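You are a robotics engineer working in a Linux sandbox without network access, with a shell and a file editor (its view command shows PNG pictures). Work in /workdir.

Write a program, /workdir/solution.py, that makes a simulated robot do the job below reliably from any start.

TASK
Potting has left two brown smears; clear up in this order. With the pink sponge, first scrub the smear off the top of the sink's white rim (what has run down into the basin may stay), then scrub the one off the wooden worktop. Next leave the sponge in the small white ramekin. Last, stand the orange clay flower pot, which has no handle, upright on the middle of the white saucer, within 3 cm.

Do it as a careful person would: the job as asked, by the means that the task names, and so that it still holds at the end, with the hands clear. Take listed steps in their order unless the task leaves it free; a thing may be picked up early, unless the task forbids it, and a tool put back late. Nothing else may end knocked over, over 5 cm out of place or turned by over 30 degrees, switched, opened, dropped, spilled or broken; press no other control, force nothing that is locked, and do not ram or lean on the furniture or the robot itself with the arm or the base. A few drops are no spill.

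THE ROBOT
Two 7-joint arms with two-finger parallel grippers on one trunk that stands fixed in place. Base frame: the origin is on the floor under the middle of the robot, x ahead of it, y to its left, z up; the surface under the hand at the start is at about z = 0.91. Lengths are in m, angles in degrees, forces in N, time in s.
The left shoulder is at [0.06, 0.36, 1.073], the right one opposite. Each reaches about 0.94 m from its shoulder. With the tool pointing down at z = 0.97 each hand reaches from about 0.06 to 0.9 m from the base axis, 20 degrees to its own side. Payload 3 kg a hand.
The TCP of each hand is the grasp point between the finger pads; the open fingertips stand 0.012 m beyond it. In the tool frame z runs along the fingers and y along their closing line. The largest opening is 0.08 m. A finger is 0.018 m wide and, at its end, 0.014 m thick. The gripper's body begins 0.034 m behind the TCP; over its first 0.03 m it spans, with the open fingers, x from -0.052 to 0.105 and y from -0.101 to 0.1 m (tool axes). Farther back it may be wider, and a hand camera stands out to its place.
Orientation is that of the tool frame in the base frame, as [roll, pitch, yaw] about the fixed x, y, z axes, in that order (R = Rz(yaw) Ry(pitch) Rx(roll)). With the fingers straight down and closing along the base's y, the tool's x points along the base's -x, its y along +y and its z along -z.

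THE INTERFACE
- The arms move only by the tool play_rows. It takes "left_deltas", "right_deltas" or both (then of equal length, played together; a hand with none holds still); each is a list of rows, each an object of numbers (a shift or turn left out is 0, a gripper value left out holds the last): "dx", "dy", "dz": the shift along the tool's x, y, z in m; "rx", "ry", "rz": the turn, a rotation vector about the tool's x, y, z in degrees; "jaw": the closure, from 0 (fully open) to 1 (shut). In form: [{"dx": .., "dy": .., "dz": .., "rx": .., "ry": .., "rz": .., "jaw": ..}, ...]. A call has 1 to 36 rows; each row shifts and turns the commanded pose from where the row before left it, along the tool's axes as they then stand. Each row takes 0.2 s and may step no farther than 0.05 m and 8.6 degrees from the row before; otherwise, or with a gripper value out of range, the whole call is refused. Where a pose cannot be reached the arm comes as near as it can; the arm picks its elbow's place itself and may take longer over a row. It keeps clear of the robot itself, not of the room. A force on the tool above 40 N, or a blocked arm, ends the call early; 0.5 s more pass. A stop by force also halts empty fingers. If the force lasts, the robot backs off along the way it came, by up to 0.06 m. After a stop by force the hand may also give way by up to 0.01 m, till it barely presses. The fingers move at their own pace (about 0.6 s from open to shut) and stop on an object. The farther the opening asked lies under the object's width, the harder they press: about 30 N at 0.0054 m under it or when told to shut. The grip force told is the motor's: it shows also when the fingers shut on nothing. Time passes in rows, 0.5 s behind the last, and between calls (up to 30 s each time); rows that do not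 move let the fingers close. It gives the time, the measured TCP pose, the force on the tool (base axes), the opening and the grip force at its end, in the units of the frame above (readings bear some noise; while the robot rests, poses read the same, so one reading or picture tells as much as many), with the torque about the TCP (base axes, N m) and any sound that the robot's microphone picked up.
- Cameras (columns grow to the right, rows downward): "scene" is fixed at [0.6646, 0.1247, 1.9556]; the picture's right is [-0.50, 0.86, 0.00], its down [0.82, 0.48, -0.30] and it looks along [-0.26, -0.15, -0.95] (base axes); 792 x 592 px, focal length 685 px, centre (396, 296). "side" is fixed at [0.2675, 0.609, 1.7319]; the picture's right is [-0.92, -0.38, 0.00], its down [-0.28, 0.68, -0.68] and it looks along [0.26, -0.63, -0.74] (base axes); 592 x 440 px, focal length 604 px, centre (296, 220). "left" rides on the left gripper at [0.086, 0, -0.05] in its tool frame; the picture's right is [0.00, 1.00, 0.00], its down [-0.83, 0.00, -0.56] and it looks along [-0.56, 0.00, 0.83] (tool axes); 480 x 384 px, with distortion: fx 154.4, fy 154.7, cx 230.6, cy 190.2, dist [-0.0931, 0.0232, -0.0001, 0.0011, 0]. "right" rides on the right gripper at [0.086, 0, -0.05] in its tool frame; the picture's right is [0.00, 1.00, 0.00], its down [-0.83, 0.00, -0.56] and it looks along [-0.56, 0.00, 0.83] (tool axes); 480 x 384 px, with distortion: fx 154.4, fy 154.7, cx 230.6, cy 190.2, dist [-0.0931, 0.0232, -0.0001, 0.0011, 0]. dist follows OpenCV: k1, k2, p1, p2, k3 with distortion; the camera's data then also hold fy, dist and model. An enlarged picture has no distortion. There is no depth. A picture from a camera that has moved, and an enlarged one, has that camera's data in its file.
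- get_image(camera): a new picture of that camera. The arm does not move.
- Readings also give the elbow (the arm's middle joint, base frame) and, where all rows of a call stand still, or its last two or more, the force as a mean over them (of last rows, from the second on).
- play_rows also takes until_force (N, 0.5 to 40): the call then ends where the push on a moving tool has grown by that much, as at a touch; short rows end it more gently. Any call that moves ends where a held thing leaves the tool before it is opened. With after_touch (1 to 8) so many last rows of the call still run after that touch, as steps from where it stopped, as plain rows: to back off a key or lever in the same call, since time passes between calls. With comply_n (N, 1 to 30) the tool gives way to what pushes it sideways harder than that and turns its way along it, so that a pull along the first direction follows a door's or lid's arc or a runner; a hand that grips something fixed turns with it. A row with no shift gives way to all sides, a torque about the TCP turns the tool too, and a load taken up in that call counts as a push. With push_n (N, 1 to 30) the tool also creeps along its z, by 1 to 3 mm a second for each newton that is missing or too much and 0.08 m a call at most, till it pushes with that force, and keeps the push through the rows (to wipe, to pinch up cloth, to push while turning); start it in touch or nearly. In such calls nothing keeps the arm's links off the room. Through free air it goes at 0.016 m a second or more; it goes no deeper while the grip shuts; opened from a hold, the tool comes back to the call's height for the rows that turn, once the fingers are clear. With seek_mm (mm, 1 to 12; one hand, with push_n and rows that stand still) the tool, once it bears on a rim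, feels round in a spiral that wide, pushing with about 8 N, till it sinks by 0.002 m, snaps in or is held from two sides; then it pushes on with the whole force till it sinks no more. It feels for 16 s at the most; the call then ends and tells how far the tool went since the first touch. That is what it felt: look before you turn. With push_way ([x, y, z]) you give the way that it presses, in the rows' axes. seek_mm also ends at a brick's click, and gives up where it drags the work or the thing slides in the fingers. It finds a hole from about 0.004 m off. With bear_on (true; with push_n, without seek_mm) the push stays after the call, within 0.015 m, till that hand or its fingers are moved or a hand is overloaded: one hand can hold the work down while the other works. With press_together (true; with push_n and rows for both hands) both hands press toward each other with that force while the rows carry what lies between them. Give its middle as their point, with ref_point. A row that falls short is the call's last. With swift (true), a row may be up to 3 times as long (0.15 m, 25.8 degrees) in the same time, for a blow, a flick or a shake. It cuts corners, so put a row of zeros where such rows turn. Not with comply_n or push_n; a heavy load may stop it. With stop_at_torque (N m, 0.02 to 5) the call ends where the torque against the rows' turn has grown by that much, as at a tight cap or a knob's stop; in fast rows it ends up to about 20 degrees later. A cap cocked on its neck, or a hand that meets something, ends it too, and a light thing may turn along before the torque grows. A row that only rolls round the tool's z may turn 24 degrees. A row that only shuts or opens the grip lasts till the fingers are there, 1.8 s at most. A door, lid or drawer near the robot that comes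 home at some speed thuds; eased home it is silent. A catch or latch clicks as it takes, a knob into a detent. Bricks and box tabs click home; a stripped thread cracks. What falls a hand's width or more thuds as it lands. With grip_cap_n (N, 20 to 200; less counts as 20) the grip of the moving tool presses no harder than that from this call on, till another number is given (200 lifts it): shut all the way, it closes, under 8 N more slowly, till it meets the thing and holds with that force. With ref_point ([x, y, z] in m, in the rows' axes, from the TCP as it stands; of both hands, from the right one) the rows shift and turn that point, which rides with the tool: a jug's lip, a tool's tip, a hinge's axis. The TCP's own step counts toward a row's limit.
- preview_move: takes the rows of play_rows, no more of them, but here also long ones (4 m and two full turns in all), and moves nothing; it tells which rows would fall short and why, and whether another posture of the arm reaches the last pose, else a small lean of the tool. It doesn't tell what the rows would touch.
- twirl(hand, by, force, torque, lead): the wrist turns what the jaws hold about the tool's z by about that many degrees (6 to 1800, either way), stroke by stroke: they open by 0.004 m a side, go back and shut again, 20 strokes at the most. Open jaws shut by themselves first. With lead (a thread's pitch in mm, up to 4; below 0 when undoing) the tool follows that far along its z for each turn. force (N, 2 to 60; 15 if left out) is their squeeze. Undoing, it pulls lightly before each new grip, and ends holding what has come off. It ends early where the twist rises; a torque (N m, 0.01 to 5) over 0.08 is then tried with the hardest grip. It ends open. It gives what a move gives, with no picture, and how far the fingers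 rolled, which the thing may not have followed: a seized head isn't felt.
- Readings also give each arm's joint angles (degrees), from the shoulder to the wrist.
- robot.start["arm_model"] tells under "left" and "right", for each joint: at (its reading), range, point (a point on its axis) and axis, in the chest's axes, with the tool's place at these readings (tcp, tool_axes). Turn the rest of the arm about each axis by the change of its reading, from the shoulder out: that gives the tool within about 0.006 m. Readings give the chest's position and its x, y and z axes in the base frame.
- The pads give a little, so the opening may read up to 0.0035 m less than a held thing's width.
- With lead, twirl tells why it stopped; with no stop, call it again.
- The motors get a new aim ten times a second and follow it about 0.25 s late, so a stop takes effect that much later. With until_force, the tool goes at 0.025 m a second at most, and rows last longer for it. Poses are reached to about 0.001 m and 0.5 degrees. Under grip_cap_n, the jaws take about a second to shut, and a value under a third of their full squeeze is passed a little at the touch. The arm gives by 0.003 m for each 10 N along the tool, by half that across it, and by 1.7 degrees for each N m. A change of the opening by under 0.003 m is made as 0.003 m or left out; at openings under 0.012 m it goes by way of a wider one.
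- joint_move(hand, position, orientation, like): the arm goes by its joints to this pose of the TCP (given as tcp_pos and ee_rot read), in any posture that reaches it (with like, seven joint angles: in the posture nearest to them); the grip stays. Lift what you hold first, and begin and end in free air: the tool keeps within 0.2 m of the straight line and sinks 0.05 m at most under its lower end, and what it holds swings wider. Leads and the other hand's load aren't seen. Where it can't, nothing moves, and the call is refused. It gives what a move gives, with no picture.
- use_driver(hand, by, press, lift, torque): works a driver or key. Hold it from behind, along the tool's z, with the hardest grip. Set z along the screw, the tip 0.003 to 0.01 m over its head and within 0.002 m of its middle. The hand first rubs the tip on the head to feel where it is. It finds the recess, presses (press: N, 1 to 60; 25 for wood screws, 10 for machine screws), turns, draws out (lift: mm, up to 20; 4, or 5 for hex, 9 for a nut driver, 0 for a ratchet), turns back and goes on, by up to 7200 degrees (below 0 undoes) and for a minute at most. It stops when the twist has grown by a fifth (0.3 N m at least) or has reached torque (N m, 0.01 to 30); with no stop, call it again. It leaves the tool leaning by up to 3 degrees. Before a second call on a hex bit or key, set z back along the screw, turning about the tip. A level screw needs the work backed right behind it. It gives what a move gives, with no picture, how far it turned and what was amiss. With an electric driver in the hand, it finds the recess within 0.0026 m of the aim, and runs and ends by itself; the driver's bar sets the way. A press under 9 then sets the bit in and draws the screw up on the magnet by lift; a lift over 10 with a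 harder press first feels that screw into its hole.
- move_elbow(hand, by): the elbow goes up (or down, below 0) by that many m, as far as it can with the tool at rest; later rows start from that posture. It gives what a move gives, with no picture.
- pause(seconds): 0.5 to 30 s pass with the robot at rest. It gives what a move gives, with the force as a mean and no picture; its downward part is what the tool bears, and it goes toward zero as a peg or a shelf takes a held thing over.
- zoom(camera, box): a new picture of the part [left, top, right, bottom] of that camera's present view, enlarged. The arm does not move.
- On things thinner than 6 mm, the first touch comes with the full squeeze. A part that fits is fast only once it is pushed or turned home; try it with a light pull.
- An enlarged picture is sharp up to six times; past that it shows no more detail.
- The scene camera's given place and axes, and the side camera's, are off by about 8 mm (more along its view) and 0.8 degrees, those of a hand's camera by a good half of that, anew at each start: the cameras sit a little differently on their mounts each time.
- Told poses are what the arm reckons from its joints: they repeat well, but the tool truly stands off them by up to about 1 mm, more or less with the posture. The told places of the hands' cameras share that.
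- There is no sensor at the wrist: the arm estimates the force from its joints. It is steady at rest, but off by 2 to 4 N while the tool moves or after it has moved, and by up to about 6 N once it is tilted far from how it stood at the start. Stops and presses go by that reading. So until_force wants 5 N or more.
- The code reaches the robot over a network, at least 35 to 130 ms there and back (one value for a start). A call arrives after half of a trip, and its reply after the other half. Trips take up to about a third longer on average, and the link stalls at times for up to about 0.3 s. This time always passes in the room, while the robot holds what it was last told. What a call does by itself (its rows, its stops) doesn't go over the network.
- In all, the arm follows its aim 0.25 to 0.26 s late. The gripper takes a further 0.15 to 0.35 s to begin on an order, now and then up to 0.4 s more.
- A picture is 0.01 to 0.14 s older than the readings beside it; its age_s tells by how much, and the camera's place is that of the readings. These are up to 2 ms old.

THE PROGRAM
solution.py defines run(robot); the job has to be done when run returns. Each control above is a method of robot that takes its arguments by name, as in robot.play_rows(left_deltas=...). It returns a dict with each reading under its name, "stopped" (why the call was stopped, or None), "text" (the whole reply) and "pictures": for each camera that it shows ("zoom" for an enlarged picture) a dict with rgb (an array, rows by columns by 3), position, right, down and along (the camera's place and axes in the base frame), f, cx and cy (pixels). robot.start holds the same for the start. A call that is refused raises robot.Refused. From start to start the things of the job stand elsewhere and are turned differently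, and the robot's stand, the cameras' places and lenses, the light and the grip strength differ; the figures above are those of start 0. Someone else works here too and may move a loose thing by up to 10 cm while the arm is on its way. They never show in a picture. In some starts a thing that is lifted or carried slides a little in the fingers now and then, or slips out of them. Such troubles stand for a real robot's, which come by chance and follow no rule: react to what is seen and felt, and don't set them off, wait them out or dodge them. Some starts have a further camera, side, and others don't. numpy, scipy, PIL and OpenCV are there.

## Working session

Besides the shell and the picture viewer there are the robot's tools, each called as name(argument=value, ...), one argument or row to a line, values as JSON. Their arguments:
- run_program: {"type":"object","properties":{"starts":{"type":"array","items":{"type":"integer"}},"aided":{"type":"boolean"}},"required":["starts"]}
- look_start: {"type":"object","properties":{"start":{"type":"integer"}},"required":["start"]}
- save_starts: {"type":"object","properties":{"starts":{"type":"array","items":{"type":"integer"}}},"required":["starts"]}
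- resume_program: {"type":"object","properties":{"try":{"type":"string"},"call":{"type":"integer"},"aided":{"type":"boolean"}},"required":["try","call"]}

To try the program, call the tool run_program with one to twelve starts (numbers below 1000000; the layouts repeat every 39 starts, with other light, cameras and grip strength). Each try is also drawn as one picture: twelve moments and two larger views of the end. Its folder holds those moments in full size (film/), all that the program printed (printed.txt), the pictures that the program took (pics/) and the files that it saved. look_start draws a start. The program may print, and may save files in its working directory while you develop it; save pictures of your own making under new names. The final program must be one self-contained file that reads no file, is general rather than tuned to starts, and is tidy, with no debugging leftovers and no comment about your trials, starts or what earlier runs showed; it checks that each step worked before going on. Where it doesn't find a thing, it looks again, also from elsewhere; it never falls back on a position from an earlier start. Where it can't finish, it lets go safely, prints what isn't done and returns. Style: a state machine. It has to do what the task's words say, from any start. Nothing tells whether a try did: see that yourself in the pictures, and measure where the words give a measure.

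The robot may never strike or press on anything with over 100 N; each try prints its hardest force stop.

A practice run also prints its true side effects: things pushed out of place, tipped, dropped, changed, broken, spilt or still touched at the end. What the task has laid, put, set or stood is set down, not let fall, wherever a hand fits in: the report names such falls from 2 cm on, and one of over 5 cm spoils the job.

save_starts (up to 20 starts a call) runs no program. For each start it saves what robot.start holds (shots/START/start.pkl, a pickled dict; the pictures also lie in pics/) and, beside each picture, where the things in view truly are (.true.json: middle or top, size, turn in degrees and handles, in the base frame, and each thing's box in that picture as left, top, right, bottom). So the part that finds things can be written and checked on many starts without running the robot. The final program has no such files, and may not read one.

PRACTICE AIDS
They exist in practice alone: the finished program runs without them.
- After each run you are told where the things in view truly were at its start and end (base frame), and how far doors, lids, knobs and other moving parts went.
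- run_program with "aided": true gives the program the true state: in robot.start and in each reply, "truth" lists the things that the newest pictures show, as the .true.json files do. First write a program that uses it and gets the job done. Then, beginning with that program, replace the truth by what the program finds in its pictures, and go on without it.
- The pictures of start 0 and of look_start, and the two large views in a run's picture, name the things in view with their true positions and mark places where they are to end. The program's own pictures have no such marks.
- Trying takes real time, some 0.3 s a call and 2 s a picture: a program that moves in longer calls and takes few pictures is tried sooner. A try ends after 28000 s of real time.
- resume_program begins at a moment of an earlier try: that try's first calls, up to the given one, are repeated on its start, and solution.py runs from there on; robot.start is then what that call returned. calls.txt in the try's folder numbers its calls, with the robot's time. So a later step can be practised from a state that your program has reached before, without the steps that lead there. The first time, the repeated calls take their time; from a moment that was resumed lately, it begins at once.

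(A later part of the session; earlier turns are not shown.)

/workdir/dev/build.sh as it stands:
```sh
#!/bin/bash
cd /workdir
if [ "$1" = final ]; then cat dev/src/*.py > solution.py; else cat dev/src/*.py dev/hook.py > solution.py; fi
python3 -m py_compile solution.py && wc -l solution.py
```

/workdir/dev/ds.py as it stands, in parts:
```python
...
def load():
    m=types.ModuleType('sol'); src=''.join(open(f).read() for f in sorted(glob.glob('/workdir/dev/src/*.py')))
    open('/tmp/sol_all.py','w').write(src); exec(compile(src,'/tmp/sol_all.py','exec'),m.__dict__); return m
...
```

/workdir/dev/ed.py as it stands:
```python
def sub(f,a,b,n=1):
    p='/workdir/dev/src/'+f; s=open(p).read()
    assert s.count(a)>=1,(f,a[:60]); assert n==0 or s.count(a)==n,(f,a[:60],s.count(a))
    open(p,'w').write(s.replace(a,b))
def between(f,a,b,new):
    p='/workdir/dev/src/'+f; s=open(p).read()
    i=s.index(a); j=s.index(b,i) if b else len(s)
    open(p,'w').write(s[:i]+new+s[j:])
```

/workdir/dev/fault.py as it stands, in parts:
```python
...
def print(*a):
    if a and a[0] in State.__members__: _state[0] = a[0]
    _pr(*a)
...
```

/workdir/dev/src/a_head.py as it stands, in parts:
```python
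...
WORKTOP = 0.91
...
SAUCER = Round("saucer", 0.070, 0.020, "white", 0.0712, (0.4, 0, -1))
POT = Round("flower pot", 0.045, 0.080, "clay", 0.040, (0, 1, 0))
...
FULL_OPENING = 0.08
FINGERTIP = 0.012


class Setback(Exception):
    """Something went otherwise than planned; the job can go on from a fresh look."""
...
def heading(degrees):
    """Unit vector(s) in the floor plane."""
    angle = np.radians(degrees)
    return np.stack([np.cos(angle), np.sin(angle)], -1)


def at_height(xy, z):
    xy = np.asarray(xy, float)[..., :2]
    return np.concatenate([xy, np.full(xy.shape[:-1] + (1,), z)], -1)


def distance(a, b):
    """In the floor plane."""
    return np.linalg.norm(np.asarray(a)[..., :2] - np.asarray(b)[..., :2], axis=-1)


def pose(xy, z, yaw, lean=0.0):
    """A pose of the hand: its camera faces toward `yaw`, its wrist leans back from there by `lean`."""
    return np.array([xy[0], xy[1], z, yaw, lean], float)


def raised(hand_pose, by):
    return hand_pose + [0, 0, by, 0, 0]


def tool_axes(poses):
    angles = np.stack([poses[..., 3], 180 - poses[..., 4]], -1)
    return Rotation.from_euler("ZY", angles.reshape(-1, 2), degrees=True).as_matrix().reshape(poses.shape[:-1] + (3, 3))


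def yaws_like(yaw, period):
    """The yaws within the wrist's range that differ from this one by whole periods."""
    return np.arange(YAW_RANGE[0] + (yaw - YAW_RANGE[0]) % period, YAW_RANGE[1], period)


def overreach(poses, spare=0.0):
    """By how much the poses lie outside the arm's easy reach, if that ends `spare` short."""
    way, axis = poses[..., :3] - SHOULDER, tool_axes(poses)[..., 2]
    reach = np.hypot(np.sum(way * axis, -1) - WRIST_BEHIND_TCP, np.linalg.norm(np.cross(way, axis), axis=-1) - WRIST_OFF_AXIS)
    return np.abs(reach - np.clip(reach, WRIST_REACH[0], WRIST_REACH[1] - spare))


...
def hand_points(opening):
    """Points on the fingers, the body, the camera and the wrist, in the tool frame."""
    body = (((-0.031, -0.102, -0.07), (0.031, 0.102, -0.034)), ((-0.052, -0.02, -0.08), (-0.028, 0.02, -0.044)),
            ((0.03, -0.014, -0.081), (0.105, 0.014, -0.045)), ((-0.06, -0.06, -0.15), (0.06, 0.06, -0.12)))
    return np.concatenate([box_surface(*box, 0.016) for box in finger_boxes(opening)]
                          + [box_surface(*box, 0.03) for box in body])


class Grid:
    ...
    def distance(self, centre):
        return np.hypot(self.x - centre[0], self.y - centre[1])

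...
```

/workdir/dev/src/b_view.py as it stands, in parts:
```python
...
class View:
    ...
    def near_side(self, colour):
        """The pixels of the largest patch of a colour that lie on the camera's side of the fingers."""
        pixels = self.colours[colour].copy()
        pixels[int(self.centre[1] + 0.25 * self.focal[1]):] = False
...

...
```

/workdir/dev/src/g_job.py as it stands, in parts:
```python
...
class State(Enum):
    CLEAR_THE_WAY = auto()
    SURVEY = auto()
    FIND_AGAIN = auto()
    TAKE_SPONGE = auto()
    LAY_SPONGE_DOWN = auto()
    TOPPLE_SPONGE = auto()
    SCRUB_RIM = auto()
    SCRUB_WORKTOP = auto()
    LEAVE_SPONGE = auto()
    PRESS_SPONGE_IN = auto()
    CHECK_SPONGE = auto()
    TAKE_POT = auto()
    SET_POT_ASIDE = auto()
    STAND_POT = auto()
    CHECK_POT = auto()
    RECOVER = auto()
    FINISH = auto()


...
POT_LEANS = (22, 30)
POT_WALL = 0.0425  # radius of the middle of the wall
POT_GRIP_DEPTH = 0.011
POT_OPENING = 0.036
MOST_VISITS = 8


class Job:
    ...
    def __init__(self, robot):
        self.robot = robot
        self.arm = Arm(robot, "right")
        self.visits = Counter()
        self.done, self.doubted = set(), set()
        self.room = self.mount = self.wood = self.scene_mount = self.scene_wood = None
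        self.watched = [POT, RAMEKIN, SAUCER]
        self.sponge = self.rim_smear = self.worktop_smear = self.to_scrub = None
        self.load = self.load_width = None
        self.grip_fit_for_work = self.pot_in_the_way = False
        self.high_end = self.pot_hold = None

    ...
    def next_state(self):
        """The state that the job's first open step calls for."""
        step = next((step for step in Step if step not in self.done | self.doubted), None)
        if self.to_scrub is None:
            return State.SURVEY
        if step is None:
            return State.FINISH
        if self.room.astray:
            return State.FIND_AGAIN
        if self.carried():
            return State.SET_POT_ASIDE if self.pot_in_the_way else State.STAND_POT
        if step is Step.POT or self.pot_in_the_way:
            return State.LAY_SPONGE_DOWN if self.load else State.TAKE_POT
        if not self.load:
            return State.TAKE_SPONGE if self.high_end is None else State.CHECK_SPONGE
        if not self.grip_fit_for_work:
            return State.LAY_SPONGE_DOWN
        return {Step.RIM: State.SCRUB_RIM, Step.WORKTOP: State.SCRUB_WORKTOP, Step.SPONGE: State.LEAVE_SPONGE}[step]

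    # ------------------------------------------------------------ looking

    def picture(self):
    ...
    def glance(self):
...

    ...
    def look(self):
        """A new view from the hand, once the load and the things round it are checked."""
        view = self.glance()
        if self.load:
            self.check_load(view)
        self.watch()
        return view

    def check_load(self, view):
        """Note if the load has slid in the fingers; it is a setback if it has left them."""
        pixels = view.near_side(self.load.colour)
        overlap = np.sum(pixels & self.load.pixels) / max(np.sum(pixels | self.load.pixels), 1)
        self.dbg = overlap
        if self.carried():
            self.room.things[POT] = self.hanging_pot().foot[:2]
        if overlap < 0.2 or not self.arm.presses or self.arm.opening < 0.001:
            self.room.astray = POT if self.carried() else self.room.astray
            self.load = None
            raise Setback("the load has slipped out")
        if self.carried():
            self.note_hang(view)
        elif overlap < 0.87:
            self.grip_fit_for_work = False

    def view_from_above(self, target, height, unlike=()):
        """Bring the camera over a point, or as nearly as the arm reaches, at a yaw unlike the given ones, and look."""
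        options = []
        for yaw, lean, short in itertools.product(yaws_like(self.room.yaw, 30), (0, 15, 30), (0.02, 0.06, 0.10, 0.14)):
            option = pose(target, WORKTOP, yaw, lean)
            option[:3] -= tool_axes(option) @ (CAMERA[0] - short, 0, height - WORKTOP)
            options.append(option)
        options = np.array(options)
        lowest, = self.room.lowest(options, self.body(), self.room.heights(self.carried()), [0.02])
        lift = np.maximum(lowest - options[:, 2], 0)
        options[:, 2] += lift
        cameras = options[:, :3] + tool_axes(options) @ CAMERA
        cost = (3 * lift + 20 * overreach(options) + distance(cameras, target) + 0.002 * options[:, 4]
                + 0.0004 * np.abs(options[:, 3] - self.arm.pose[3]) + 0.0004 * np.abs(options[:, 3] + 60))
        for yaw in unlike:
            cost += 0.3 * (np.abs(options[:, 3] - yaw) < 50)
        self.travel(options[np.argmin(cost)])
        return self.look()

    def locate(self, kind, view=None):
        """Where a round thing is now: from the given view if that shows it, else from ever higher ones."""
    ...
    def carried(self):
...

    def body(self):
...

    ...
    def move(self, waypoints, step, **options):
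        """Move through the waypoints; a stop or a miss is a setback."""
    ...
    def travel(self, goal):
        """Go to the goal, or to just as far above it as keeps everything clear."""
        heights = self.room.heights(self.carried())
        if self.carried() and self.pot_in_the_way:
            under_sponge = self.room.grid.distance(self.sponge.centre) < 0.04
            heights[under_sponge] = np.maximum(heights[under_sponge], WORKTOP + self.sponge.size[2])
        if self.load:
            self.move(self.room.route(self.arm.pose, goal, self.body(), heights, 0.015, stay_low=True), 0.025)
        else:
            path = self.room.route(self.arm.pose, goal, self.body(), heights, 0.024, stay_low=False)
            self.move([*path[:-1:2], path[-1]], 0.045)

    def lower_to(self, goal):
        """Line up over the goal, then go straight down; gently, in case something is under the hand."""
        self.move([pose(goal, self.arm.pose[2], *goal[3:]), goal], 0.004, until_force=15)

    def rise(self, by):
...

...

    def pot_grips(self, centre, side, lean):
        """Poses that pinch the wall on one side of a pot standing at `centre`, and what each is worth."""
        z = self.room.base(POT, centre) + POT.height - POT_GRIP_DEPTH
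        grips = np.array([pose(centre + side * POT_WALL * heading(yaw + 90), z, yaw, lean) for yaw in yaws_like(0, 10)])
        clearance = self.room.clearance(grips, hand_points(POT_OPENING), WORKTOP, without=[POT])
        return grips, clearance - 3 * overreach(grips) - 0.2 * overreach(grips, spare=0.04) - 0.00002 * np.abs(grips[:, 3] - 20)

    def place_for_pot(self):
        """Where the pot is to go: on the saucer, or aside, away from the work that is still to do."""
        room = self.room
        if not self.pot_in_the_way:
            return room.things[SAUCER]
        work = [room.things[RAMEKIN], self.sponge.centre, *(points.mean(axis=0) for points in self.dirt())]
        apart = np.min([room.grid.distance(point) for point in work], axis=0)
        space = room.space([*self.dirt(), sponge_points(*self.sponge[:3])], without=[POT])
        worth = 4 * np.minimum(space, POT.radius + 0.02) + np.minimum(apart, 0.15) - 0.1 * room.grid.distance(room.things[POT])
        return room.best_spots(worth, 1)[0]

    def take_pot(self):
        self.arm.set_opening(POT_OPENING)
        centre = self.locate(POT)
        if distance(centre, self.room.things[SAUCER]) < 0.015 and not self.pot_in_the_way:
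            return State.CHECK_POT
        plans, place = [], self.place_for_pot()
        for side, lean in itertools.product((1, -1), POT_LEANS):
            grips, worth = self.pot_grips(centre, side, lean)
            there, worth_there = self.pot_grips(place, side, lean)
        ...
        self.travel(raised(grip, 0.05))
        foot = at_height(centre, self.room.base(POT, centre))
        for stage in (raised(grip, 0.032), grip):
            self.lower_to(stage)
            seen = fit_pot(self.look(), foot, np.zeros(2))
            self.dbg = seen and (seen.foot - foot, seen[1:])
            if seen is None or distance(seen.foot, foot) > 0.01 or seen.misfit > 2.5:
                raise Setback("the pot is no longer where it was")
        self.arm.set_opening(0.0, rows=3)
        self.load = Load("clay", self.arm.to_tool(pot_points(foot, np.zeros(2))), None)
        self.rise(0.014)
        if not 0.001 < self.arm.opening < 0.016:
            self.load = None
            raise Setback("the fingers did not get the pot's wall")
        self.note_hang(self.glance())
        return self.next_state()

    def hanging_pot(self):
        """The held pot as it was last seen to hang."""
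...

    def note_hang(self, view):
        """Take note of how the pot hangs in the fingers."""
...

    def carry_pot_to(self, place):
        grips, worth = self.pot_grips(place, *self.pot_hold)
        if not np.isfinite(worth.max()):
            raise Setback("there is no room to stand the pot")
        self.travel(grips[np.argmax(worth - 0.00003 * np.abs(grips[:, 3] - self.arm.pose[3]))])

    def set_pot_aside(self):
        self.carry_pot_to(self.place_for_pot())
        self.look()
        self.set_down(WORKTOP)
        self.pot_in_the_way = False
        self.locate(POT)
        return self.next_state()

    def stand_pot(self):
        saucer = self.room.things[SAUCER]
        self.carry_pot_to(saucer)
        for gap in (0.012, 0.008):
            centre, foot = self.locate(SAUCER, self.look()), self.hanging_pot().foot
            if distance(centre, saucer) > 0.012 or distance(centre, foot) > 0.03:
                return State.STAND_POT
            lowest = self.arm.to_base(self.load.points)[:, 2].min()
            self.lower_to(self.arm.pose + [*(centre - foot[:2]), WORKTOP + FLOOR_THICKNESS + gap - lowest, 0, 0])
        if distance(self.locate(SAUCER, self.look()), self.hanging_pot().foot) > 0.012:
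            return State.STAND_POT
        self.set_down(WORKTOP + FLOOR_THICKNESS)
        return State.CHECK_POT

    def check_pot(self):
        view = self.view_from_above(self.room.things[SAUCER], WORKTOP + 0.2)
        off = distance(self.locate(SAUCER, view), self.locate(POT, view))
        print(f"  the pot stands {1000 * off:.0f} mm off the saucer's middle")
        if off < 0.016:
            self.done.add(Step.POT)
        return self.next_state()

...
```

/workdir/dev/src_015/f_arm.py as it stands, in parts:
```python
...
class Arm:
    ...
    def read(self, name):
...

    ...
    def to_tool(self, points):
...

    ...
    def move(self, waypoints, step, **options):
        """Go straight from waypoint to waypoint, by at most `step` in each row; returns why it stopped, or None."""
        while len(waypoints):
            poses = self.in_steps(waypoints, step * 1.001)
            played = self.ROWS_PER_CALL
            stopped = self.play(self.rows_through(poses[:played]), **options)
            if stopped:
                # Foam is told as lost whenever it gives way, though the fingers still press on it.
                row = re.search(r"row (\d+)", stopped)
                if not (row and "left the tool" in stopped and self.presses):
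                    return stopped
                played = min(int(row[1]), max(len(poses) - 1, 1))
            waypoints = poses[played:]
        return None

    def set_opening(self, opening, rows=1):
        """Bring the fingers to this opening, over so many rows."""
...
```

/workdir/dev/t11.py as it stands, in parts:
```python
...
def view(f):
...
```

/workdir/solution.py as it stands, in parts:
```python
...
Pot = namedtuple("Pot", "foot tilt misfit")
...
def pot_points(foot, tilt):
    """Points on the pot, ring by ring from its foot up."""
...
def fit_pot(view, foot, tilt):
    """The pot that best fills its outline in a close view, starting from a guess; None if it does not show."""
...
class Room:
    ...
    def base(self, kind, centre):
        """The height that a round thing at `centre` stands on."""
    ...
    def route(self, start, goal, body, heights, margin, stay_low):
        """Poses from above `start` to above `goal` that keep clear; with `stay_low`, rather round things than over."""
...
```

```bash
cd /workdir; for f in runs/01[2-6]*/log.txt; do echo -n "$f "; grep "dbg note_hang" $f | sed 's/.*note_hang ((\[//; s/np.float64.*//; s/[][(),]//g' | awk '{printf "(%.0f %.0f %.0f | %.0f %.0f) ", $1*1000,$2*1000,$3*1000,$4,$5}'; echo; done | cut -c1-220
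```

```text
runs/012_start1/log.txt 
runs/012_start11/log.txt 
runs/012_start15/log.txt 
runs/012_start16/log.txt 
runs/012_start4/log.txt 
runs/012_start6/log.txt 
runs/012_start7/log.txt 
runs/012_start9/log.txt 
runs/013_start1/log.txt 
runs/013_start15/log.txt 
runs/013_start16/log.txt 
runs/013_start4/log.txt 
runs/013_start6/log.txt 
runs/013_start7/log.txt 
runs/014_start0/log.txt 
runs/014_start20/log.txt 
runs/014_start34/log.txt 
runs/014_start5/log.txt 
runs/015_start13/log.txt (26 -36 66 | 3 -2) 
runs/015_start14/log.txt (28 -35 66 | 2 -2) (31 -38 73 | -1 -4) 
runs/015_start24/log.txt (29 -35 64 | 2 -0) (21 -39 77 | 3 -11) 
runs/015_start26/log.txt (27 -35 66 | 1 -1) 
runs/015_start30/log.txt 
runs/015_start34/log.txt (32 -33 63 | 4 3) 
runs/015_start5/log.txt 
runs/015_start8/log.txt (28 -35 72 | 7 1) 
runs/016_start12/log.txt (20 -35 68 | 2 -1) 
runs/016_start14/log.txt (28 -35 66 | 2 -2) 
runs/016_start17/log.txt (26 -36 65 | 2 -3) 
runs/016_start18/log.txt (28 -35 64 | 3 -1) 
runs/016_start21/log.txt (26 -35 67 | 4 -3) 
runs/016_start22/log.txt (26 -38 67 | 1 -3) 
runs/016_start23/log.txt (28 -34 64 | 3 -0) 
runs/016_start25/log.txt (25 -35 67 | 2 -1) 
runs/016_start27/log.txt (20 -35 68 | 1 -2) 
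runs/016_start3/log.txt (28 -35 68 | 3 -1) 
runs/016_start30/log.txt (24 -36 67 | 1 -3) (25 -36 67 | 1 -3) (24 -36 68 | 2 -1) 
runs/016_start5/log.txt (25 -36 66 | 1 -1) 
```

```bash
cd /workdir; python3 dev/t23.py runs/013_* runs/014_* runs/015_* runs/016_* runs/017_* | cut -c1-200; cat runs/016_start5/printed.txt; ls runs/016_start5 | head -50; tail -30 runs/016_start5/calls.txt | cut -c1-160
```

```text
/013_start1 |pin 0 1
013_start15 |pin 1 1
013_start16 |pin 1 1 |pin
/013_start4 |pin 1 1
/013_start6 |pin 1 1
/013_start7 |pin 0 0
/014_start0 |pin 1 1 1 1 2 1 3 |flo op7.7 gf30 t4 0t4 1t4 1t4
014_start20 |pin 1 |pin 1 0 1 1 1 1 4 |flo op3.6 gf42 t4 1t3 1t3 1t3
014_start34 |pin 1 0 1 1 1 1 4 |flo op3.6 gf30 t4 1t3 0t3 0t3
/014_start5 |pin 1 1 1 1 1 1 3
015_start13 |pin 1 |pin 1 1 1 1 1 1 4 |flo op7.0 gf39 t4 1t4 1t4 0t4
015_start14 |pin 1 |pin 0 |pin 1 |pin 1 |pin 1 |pin 2 1 1 1 1 1 3 |flo op5.0 gf45 t4 6t4 6t3 6t4
015_start24 |pin 0 |pin 1 1 1 1 1 1 4 |flo op3.7 gf33 t4 8t10 7t10 8t10
015_start26 |pin 1 |pin 1 1 1 0 1 0 4 |flo op3.7 gf29 t4 1t3 1t3 1t3
015_start30 |pin 1 |pin 1 0 1 8 1 |pin 1 8 2 |pin 0 8 2 |pin 1 7 1 |pin 1 8 1 |pin 1 6 0
015_start34 |pin 1 2 1 0 2 1 4 |flo op3.6 gf30 t4 0t3 1t3 1t3
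/015_start5 |pin 1 1 1 1 1 1 7 1 |pin 1
/015_start8 |pin 0 1 0 1 0 1 4 |flo op3.8 gf28 t4 1t4 1t4 1t4
016_start12 |pin 1 1 1 1 1 1 4 |flo op3.7 gf37 t4 0t3 1t3 1t3
016_start14 |pin 1 |pin 1 1 1 1 1 1 3 |flo op4.6 gf45 t4 1t4 1t4 1t5
016_start17 |pin 1 1 2 0 1 2 3 |flo op6.5 gf29 t4 1t4 1t4 0t4
016_start18 |pin 1 1 1 1 1 0 3 |flo op3.7 gf25 t4 1t3 1t3 2t3
016_start21 |pin 0 |pin 1 1 1 1 0 1 3 |flo op6.6 gf25 t5 0t4 1t4 1t4
016_start22 |pin 1 1 1 1 2 1 3 |flo op7.6 gf27 t4 1t4 2t3 3t3
016_start23 |pin 1 1 0 1 1 1 1 1 4 |flo op3.5 gf38 t4 0t3 1t3 0t3
016_start25 |pin 0 |pin 1 1 1 1 1 1 4 |flo op3.8 gf40 t4 1t3 1t3 1t3
016_start27 |pin 2 1 1 1 0 1 3 |flo op3.7 gf37 t4 1t4 1t3 1t4
/016_start3 |pin 1 1 1 1 0 0 4 |flo op4.1 gf29 t5 7t4 7t4 7t4
016_start30 |flo op8.0 gf20 t4 1t4 |pin 1 |pin 1 0 1 1 1 1 3 |flo op3.8 gf20 t4 1t3 1t3 1t3
/016_start5 |pin 0 1 0 1 1 1 3 |flo op8.5 gf22 t4 1t4 1t4 0t4
017_start29 |pin 1 1 |pin 0 1 1 1 4 |flo op3.6 gf24 t3 1t3 1t3 1t3
017_start31 |pin 1 |pin |pin 1 |pin 2 1 1 1 1 1 3 |flo op3.8 gf36 t4 1t3 1t3 1t3
017_start32 |pin 1 1 1 1 |pin 1 1 4 |flo op8.3 gf30 t4 1t4 1t4 1t4
017_start33 |pin 1 1 1 1 1 1 3 |flo op5.6 gf45 t2 32t30 31t50 31t28 31t28 31t28 31t28 31t28 31t28 31t28
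017_start35 |pin 1 1 1 1 0 1 4 |flo op3.6 gf37 t4
017_start37 |pin 0 1 1 1 0 0 1 1 1 3 |flo op3.5 gf25 t4 1t3 1t3 0t3 1t3
done ['POT', 'RIM', 'SPONGE', 'WORKTOP'] visits {} cpu 6
calls.txt
film
film.png
log.txt
map006_rim_smear.npy
map012_rim_smear.npy
map014_worktop_rest.npy
pics
printed.txt
solution.py
v001.pkl
v002.pkl
v003.pkl
v004.pkl
v005.pkl
v006.pkl
v007.pkl
v008.pkl
v009.pkl
v010.pkl
v011.pkl
v012.pkl
v013.pkl
v014.pkl
v015.pkl
v016.pkl
v017.pkl
v018.pkl
v019.pkl
v020.pkl
v021.pkl
v022.pkl
v023.pkl
v024.pkl
v025.pkl
v026.pkl
v027.pkl
53 103.5 s get_image
54 105.3 s play_rows
55 108.1 s play_rows
56 110.1 s play_rows
57 111.9 s play_rows
58 111.9 s get_image
59 113.7 s play_rows
60 116.7 s play_rows
61 116.8 s get_image
62 120.2 s play_rows
63 122.0 s play_rows
64 122.1 s get_image
65 124.5 s play_rows
66 124.6 s get_image
67 126.7 s play_rows
68 127.7 s play_rows
69 127.8 s get_image
70 134.1 s play_rows
71 134.1 s get_image
72 135.8 s play_rows
73 135.8 s get_image
74 136.8 s play_rows
75 136.9 s get_image
76 137.7 s play_rows
77 139.7 s play_rows
78 142.1 s play_rows
79 143.5 s play_rows
80 146.0 s play_rows
81 146.1 s get_image
82 150.5 s play_rows
```

```bash
cd /workdir; cp -r dev/src dev/src_017; cat dev/ed.py; cat dev/mkfault.py; python3 - <<'E'
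import sys; sys.path.insert(0,'/workdir/dev')
from ed import *
G='g_job.py'
import os
print(os.getcwd())
E
```

```text
def sub(f,a,b,n=1):
    p='/workdir/dev/src/'+f; s=open(p).read()
    assert s.count(a)>=1,(f,a[:60]); assert n==0 or s.count(a)==n,(f,a[:60],s.count(a))
    open(p,'w').write(s.replace(a,b))
def between(f,a,b,new):
    p='/workdir/dev/src/'+f; s=open(p).read()
    i=s.index(a); j=s.index(b,i) if b else len(s)
    open(p,'w').write(s[:i]+new+s[j:])
# usage: python3 dev/mkfault.py "{start: [fault,...]}"  -> appends the fault hook to solution.py
import sys,pickle
F=eval(sys.argv[1]); M={}
for s,fs in F.items():
    d=pickle.load(open('/workdir/shots/%d/start.pkl'%s,'rb')); M['%.3f %.3f'%tuple(d['right_tcp_pos'][:2])]=fs
assert len(M)==len(F)
open('/workdir/solution.py','a').write('\n_FAULTS = %r\n'%M+open('/workdir/dev/fault.py').read())
/workdir
```

```bash
cd /workdir; python3 - <<'E'
import sys; sys.path.insert(0,'/workdir/dev')
from ed import *
G='g_job.py'
sub(G,"    TAKE_POT = auto()\n","    FIND_POT = auto()\n    TAKE_POT = auto()\n")
sub(G,"State.LAY_SPONGE_DOWN if self.load else State.TAKE_POT","State.LAY_SPONGE_DOWN if self.load else State.FIND_POT")
sub(G,"self.high_end = self.pot_hold = None","self.high_end = self.pot = None")
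sub(G,"POT_OPENING = 0.036\n","POT_OPENING = 0.036\nPOT_OFF_MIDDLE = 0.012  # at most, so that it stands on the saucer's flat floor\n")
between(G,"    def pot_grips(","    def place_for_pot(",'''    def ease(self, poses):
        """What poses at the pot are worth by their clearance and their reach."""
        clearance = self.room.clearance(poses, hand_points(POT_OPENING), WORKTOP, without=[POT])
        return clearance - 3 * overreach(poses) - 0.2 * overreach(poses, spare=0.04) - 0.00002 * np.abs(poses[:, 3] - 20)

    def standing_pot(self, centre):
        return Pot(at_height(centre, self.room.base(POT, centre)), np.zeros(2), 0.0)

    def pot_grips(self, pot, side, lean):
        """Poses that pinch the pot's wall on one side, leaning against its axis by `lean`, and what each is worth."""
        yaws = yaws_like(0, 10)
        on_wall = at_height(side * POT_WALL * heading(yaws + 90), POT.height - POT_GRIP_DEPTH)
        askew, forward = (np.degrees(heading(yaws + turn) @ pot.tilt) for turn in (0, 90))
        grips = np.column_stack([pot.foot + Rotation.from_rotvec([*pot.tilt, 0]).apply(on_wall), yaws, lean - forward])
        return grips, self.ease(grips) - 0.001 * np.abs(askew)

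''')
between(G,"    def take_pot(","        self.arm.set_opening(0.0, rows=3)",'''    def find_pot(self):
        self.arm.set_opening(POT_OPENING)
        self.pot = self.standing_pot(self.locate(POT))
        placed = distance(self.pot.foot, self.room.things[SAUCER]) < POT_OFF_MIDDLE and not self.pot_in_the_way
        return State.CHECK_POT if placed else State.TAKE_POT

    def take_pot(self):
        """Pinch the pot's wall so that it can be stood at its place; anew if it is seen to lean on something."""
        pot, placed, plans = self.pot, self.standing_pot(self.place_for_pot()), []
        for side, lean in itertools.product((1, -1), POT_LEANS):
            grips, worth = self.pot_grips(pot, side, lean)
            there, worth_there = self.pot_grips(placed, side, lean)
            worth -= 0.00003 * np.abs(grips[:, 3] - there[np.argmax(worth_there), 3])
            plans.append((worth.max() + worth_there.max() + 0.002 * side - 0.0001 * lean, grips[np.argmax(worth)]))
        worth, grip = max(plans, key=lambda plan: plan[0])
        if not np.isfinite(worth):
            raise Setback("there is no room to take the pot")
        self.travel(raised(grip, 0.05))
        for stage in (raised(grip, 0.032), grip):
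            self.lower_to(stage)
            seen = fit_pot(self.look(), pot.foot, pot.tilt)
            self.dbg = seen and (seen.foot, seen.foot - pot.foot, np.degrees(seen.tilt), seen.misfit)
            if seen and seen.misfit < 1.2 and np.degrees(distance(seen.tilt, pot.tilt)) > 7:
                self.pot = seen
                self.rise(0.03)
                return State.TAKE_POT
            if seen is None or distance(seen.foot, pot.foot) > 0.01 or seen.misfit > 2.5:
                raise Setback("the pot is no longer where it was")
''')
sub(G,"self.arm.to_tool(pot_points(foot, np.zeros(2))), None)","self.arm.to_tool(pot_points(pot.foot, pot.tilt)), None)")
sub(G,"if not 0.001 < self.arm.opening < 0.016:","if not 0.001 < self.arm.opening < THIN:")
between(G,"    def carry_pot_to(","    def set_pot_aside(",'''    def carry_pot_to(self, place):
        """Bring the pot over the place, at a yaw and lean that suit the arm and hold the pot upright."""
        here = self.arm.pose
        foot, _, lip = self.load.points.reshape(3, -1, 3).mean(axis=1)
        options = np.array([pose(place, self.room.base(POT, place), yaw, lean)
                            for yaw in yaws_like(here[3], 10) for lean in here[4] + np.arange(-48, 49, 4)])
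        axes = tool_axes(options)
        options[:, :3] -= axes @ foot
        tilts = np.degrees(np.arccos(np.minimum(axes[:, 2] @ (lip - foot) / POT.height, 1)))
        worth = self.ease(options) - 0.001 * np.maximum(tilts - 5, 0) - 0.00003 * np.abs(options - here)[:, 3:].sum(axis=1)
        if not np.isfinite(worth.max()):
            raise Setback("there is no room to stand the pot")
        self.travel(options[np.argmax(worth)])

''')
sub(G,"        if off < 0.016:","        if off < POT_OFF_MIDDLE:")
sub(G,"self.hanging_pot().foot) > 0.012:\n            return State.STAND_POT","self.hanging_pot().foot) > 0.008:\n            return State.STAND_POT")
sub(G,"            self.move(self.room.route(self.arm.pose, goal, self.body(), heights, 0.015, stay_low=True), 0.025)","            margin = 0.021 if self.carried() else 0.015\n            self.move(self.room.route(self.arm.pose, goal, self.body(), heights, margin, stay_low=True), 0.025)")
sub('a_head.py',"FINGERTIP = 0.012\n","FINGERTIP = 0.012\nTHIN = 0.016  # an opening under this is no hold of the sponge\n")
sub('f_arm.py','"left the tool" in stopped and self.presses)','"left the tool" in stopped and self.presses and self.opening > THIN)')
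E
dev/build.sh; python3 dev/mkfault.py "{33:[dict(what='drop',state='STAND_POT',at=.4)], 35:[dict(what='drop',state='STAND_POT',at=.72)], 1:[dict(what='drop',state='STAND_POT',at=.8)], 2:[dict(what='drop',state='STAND_POT',at=.9)], 4:[dict(what='drop',state='STAND_POT',at=.65)], 6:[dict(what='drop',state='STAND_POT',at=.75)], 7:[dict(what='drop',state='STAND_POT',at=.85)], 10:[dict(what='drop',state='STAND_POT',at=.82)], 28:[dict(what='drop',state='STAND_POT',at=.77)], 9:[dict(what='drop',state='STAND_POT',at=.2)]}"; sed -n '/^def _play4/,/^Arm.play/p' solution.py
```

```text
1533 solution.py
def _play4(self, rows, **o):
    j = _J[0]
    for f in _F.get('list', []):
        if f['what'] != 'drop' or f.get('done') or f['state'] != _state[0] or self.side != 'right' or 'dx' not in rows[0]: continue
        f['n'] = f.get('n', 0) + 1
        if f['n'] < f.get('call', 1): continue
        f['done'] = True
        if f['what'] == 'drop':
            k = max(1, int(len(rows) * f['at'])); _play3(self, rows[:k], **o)
            jaw = 1.0 if self.opening < .016 else 1 - SPONGE_SQUEEZED / .08
            self.reply = self.robot.play_rows(right_deltas=[{'jaw': .6 if jaw == 1 else .2}, {}, {}, {}] + [{'dz': -f.get('up', .008) / 2}] * 2)
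            self.reply = self.robot.play_rows(right_deltas=[{'jaw': jaw}, {}, {}])
            _log('   FAULT drop', self.pose, self.opening, self.read('grip_force'))
            return 'stopped in row %d (right hand): the held thing left the tool' % k
    return _play3(self, rows, **o)
Arm.play = _play4
```

```bash
cd /workdir; python3 - <<'E'
import sys; sys.path.insert(0,'/workdir/dev')
from ed import *
G='g_job.py'
between(G,"    def check_load(","    def view_from_above(",'''    def check_load(self, view):
        """It is a setback if the load has left the fingers, or if the pot has slid in them."""
        before, pixels = self.load, view.near_side(self.load.colour)
        overlap = np.sum(pixels & before.pixels) / max(np.sum(pixels | before.pixels), 1)
        self.dbg = overlap
        if self.carried():
            self.room.things[POT] = self.hanging_pot().foot[:2]
        if overlap < 0.2 or not self.arm.presses or self.arm.opening < 0.001:
            self.room.astray = POT if self.carried() else self.room.astray
            self.load = None
            raise Setback("the load has slipped out")
        if not self.carried():
            self.grip_fit_for_work &= overlap > 0.87
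            return
        self.note_hang(view)
        if np.abs(self.load.points - before.points).max() > 0.006:
            raise Setback("the pot has slid in the fingers")

''')
between(G,"        if self.load:\n            margin = 0.021","    def lower_to(",'''        if self.carried():
            path = self.room.route(self.arm.pose, goal, self.body(), heights, 0.02, stay_low=True)
            for leg in np.array_split(path, len(path) // 5 + 1):
                self.move(leg, 0.025)
                self.check_load(self.glance())
        elif self.load:
            self.move(self.room.route(self.arm.pose, goal, self.body(), heights, 0.015, stay_low=True), 0.025)
        else:
            path = self.room.route(self.arm.pose, goal, self.body(), heights, 0.024, stay_low=False)
            self.move([*path[:-1:2], path[-1]], 0.045)

''')
sub(G,'"""Go to the goal, or to just as far above it as keeps everything clear."""','"""Go to the goal, or to just as far above it as keeps everything clear; the pot is watched on the way."""')
E
python3 - <<'E'
p='/workdir/dev/fault.py'; s=open(p).read()
s=s.replace("""        if f['n'] < f.get('call', 1): continue
""","""        if f['n'] < f.get('call', 1): continue
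        if 'near' in f:
            P = self.read('tcp_pos').copy(); A = self.axes; hit = None
            foot = j.load.points.reshape(3, -1, 3).mean(axis=1)[0]
            for i, r in enumerate(rows):
                P = P + A @ [r['dx'], r['dy'], r['dz']]; A = A @ Rotation.from_rotvec([r['rx'], r['ry'], r['rz']], degrees=True).as_matrix()
                if distance(P + A @ foot, j.room.things[SAUCER]) < f['near']: hit = i; break
            if hit is None: continue
            f['at'] = (hit + 1.01) / len(rows)
""")
open(p,'w').write(s)
E
dev/build.sh; python3 dev/mkfault.py "{33:[dict(what='drop',state='STAND_POT',near=.2)], 35:[dict(what='drop',state='STAND_POT',near=.105)], 1:[dict(what='drop',state='STAND_POT',near=.09)], 2:[dict(what='drop',state='STAND_POT',near=.075)], 4:[dict(what='drop',state='STAND_POT',near=.06)], 6:[dict(what='drop',state='STAND_POT',near=.045)], 7:[dict(what='drop',state='STAND_POT',near=.03)], 10:[dict(what='drop',state='STAND_POT',near=.08)], 28:[dict(what='drop',state='STAND_POT',near=.05)], 9:[dict(what='drop',state='STAND_POT',near=.16,up=.02)]}"
```

```text
1539 solution.py
```

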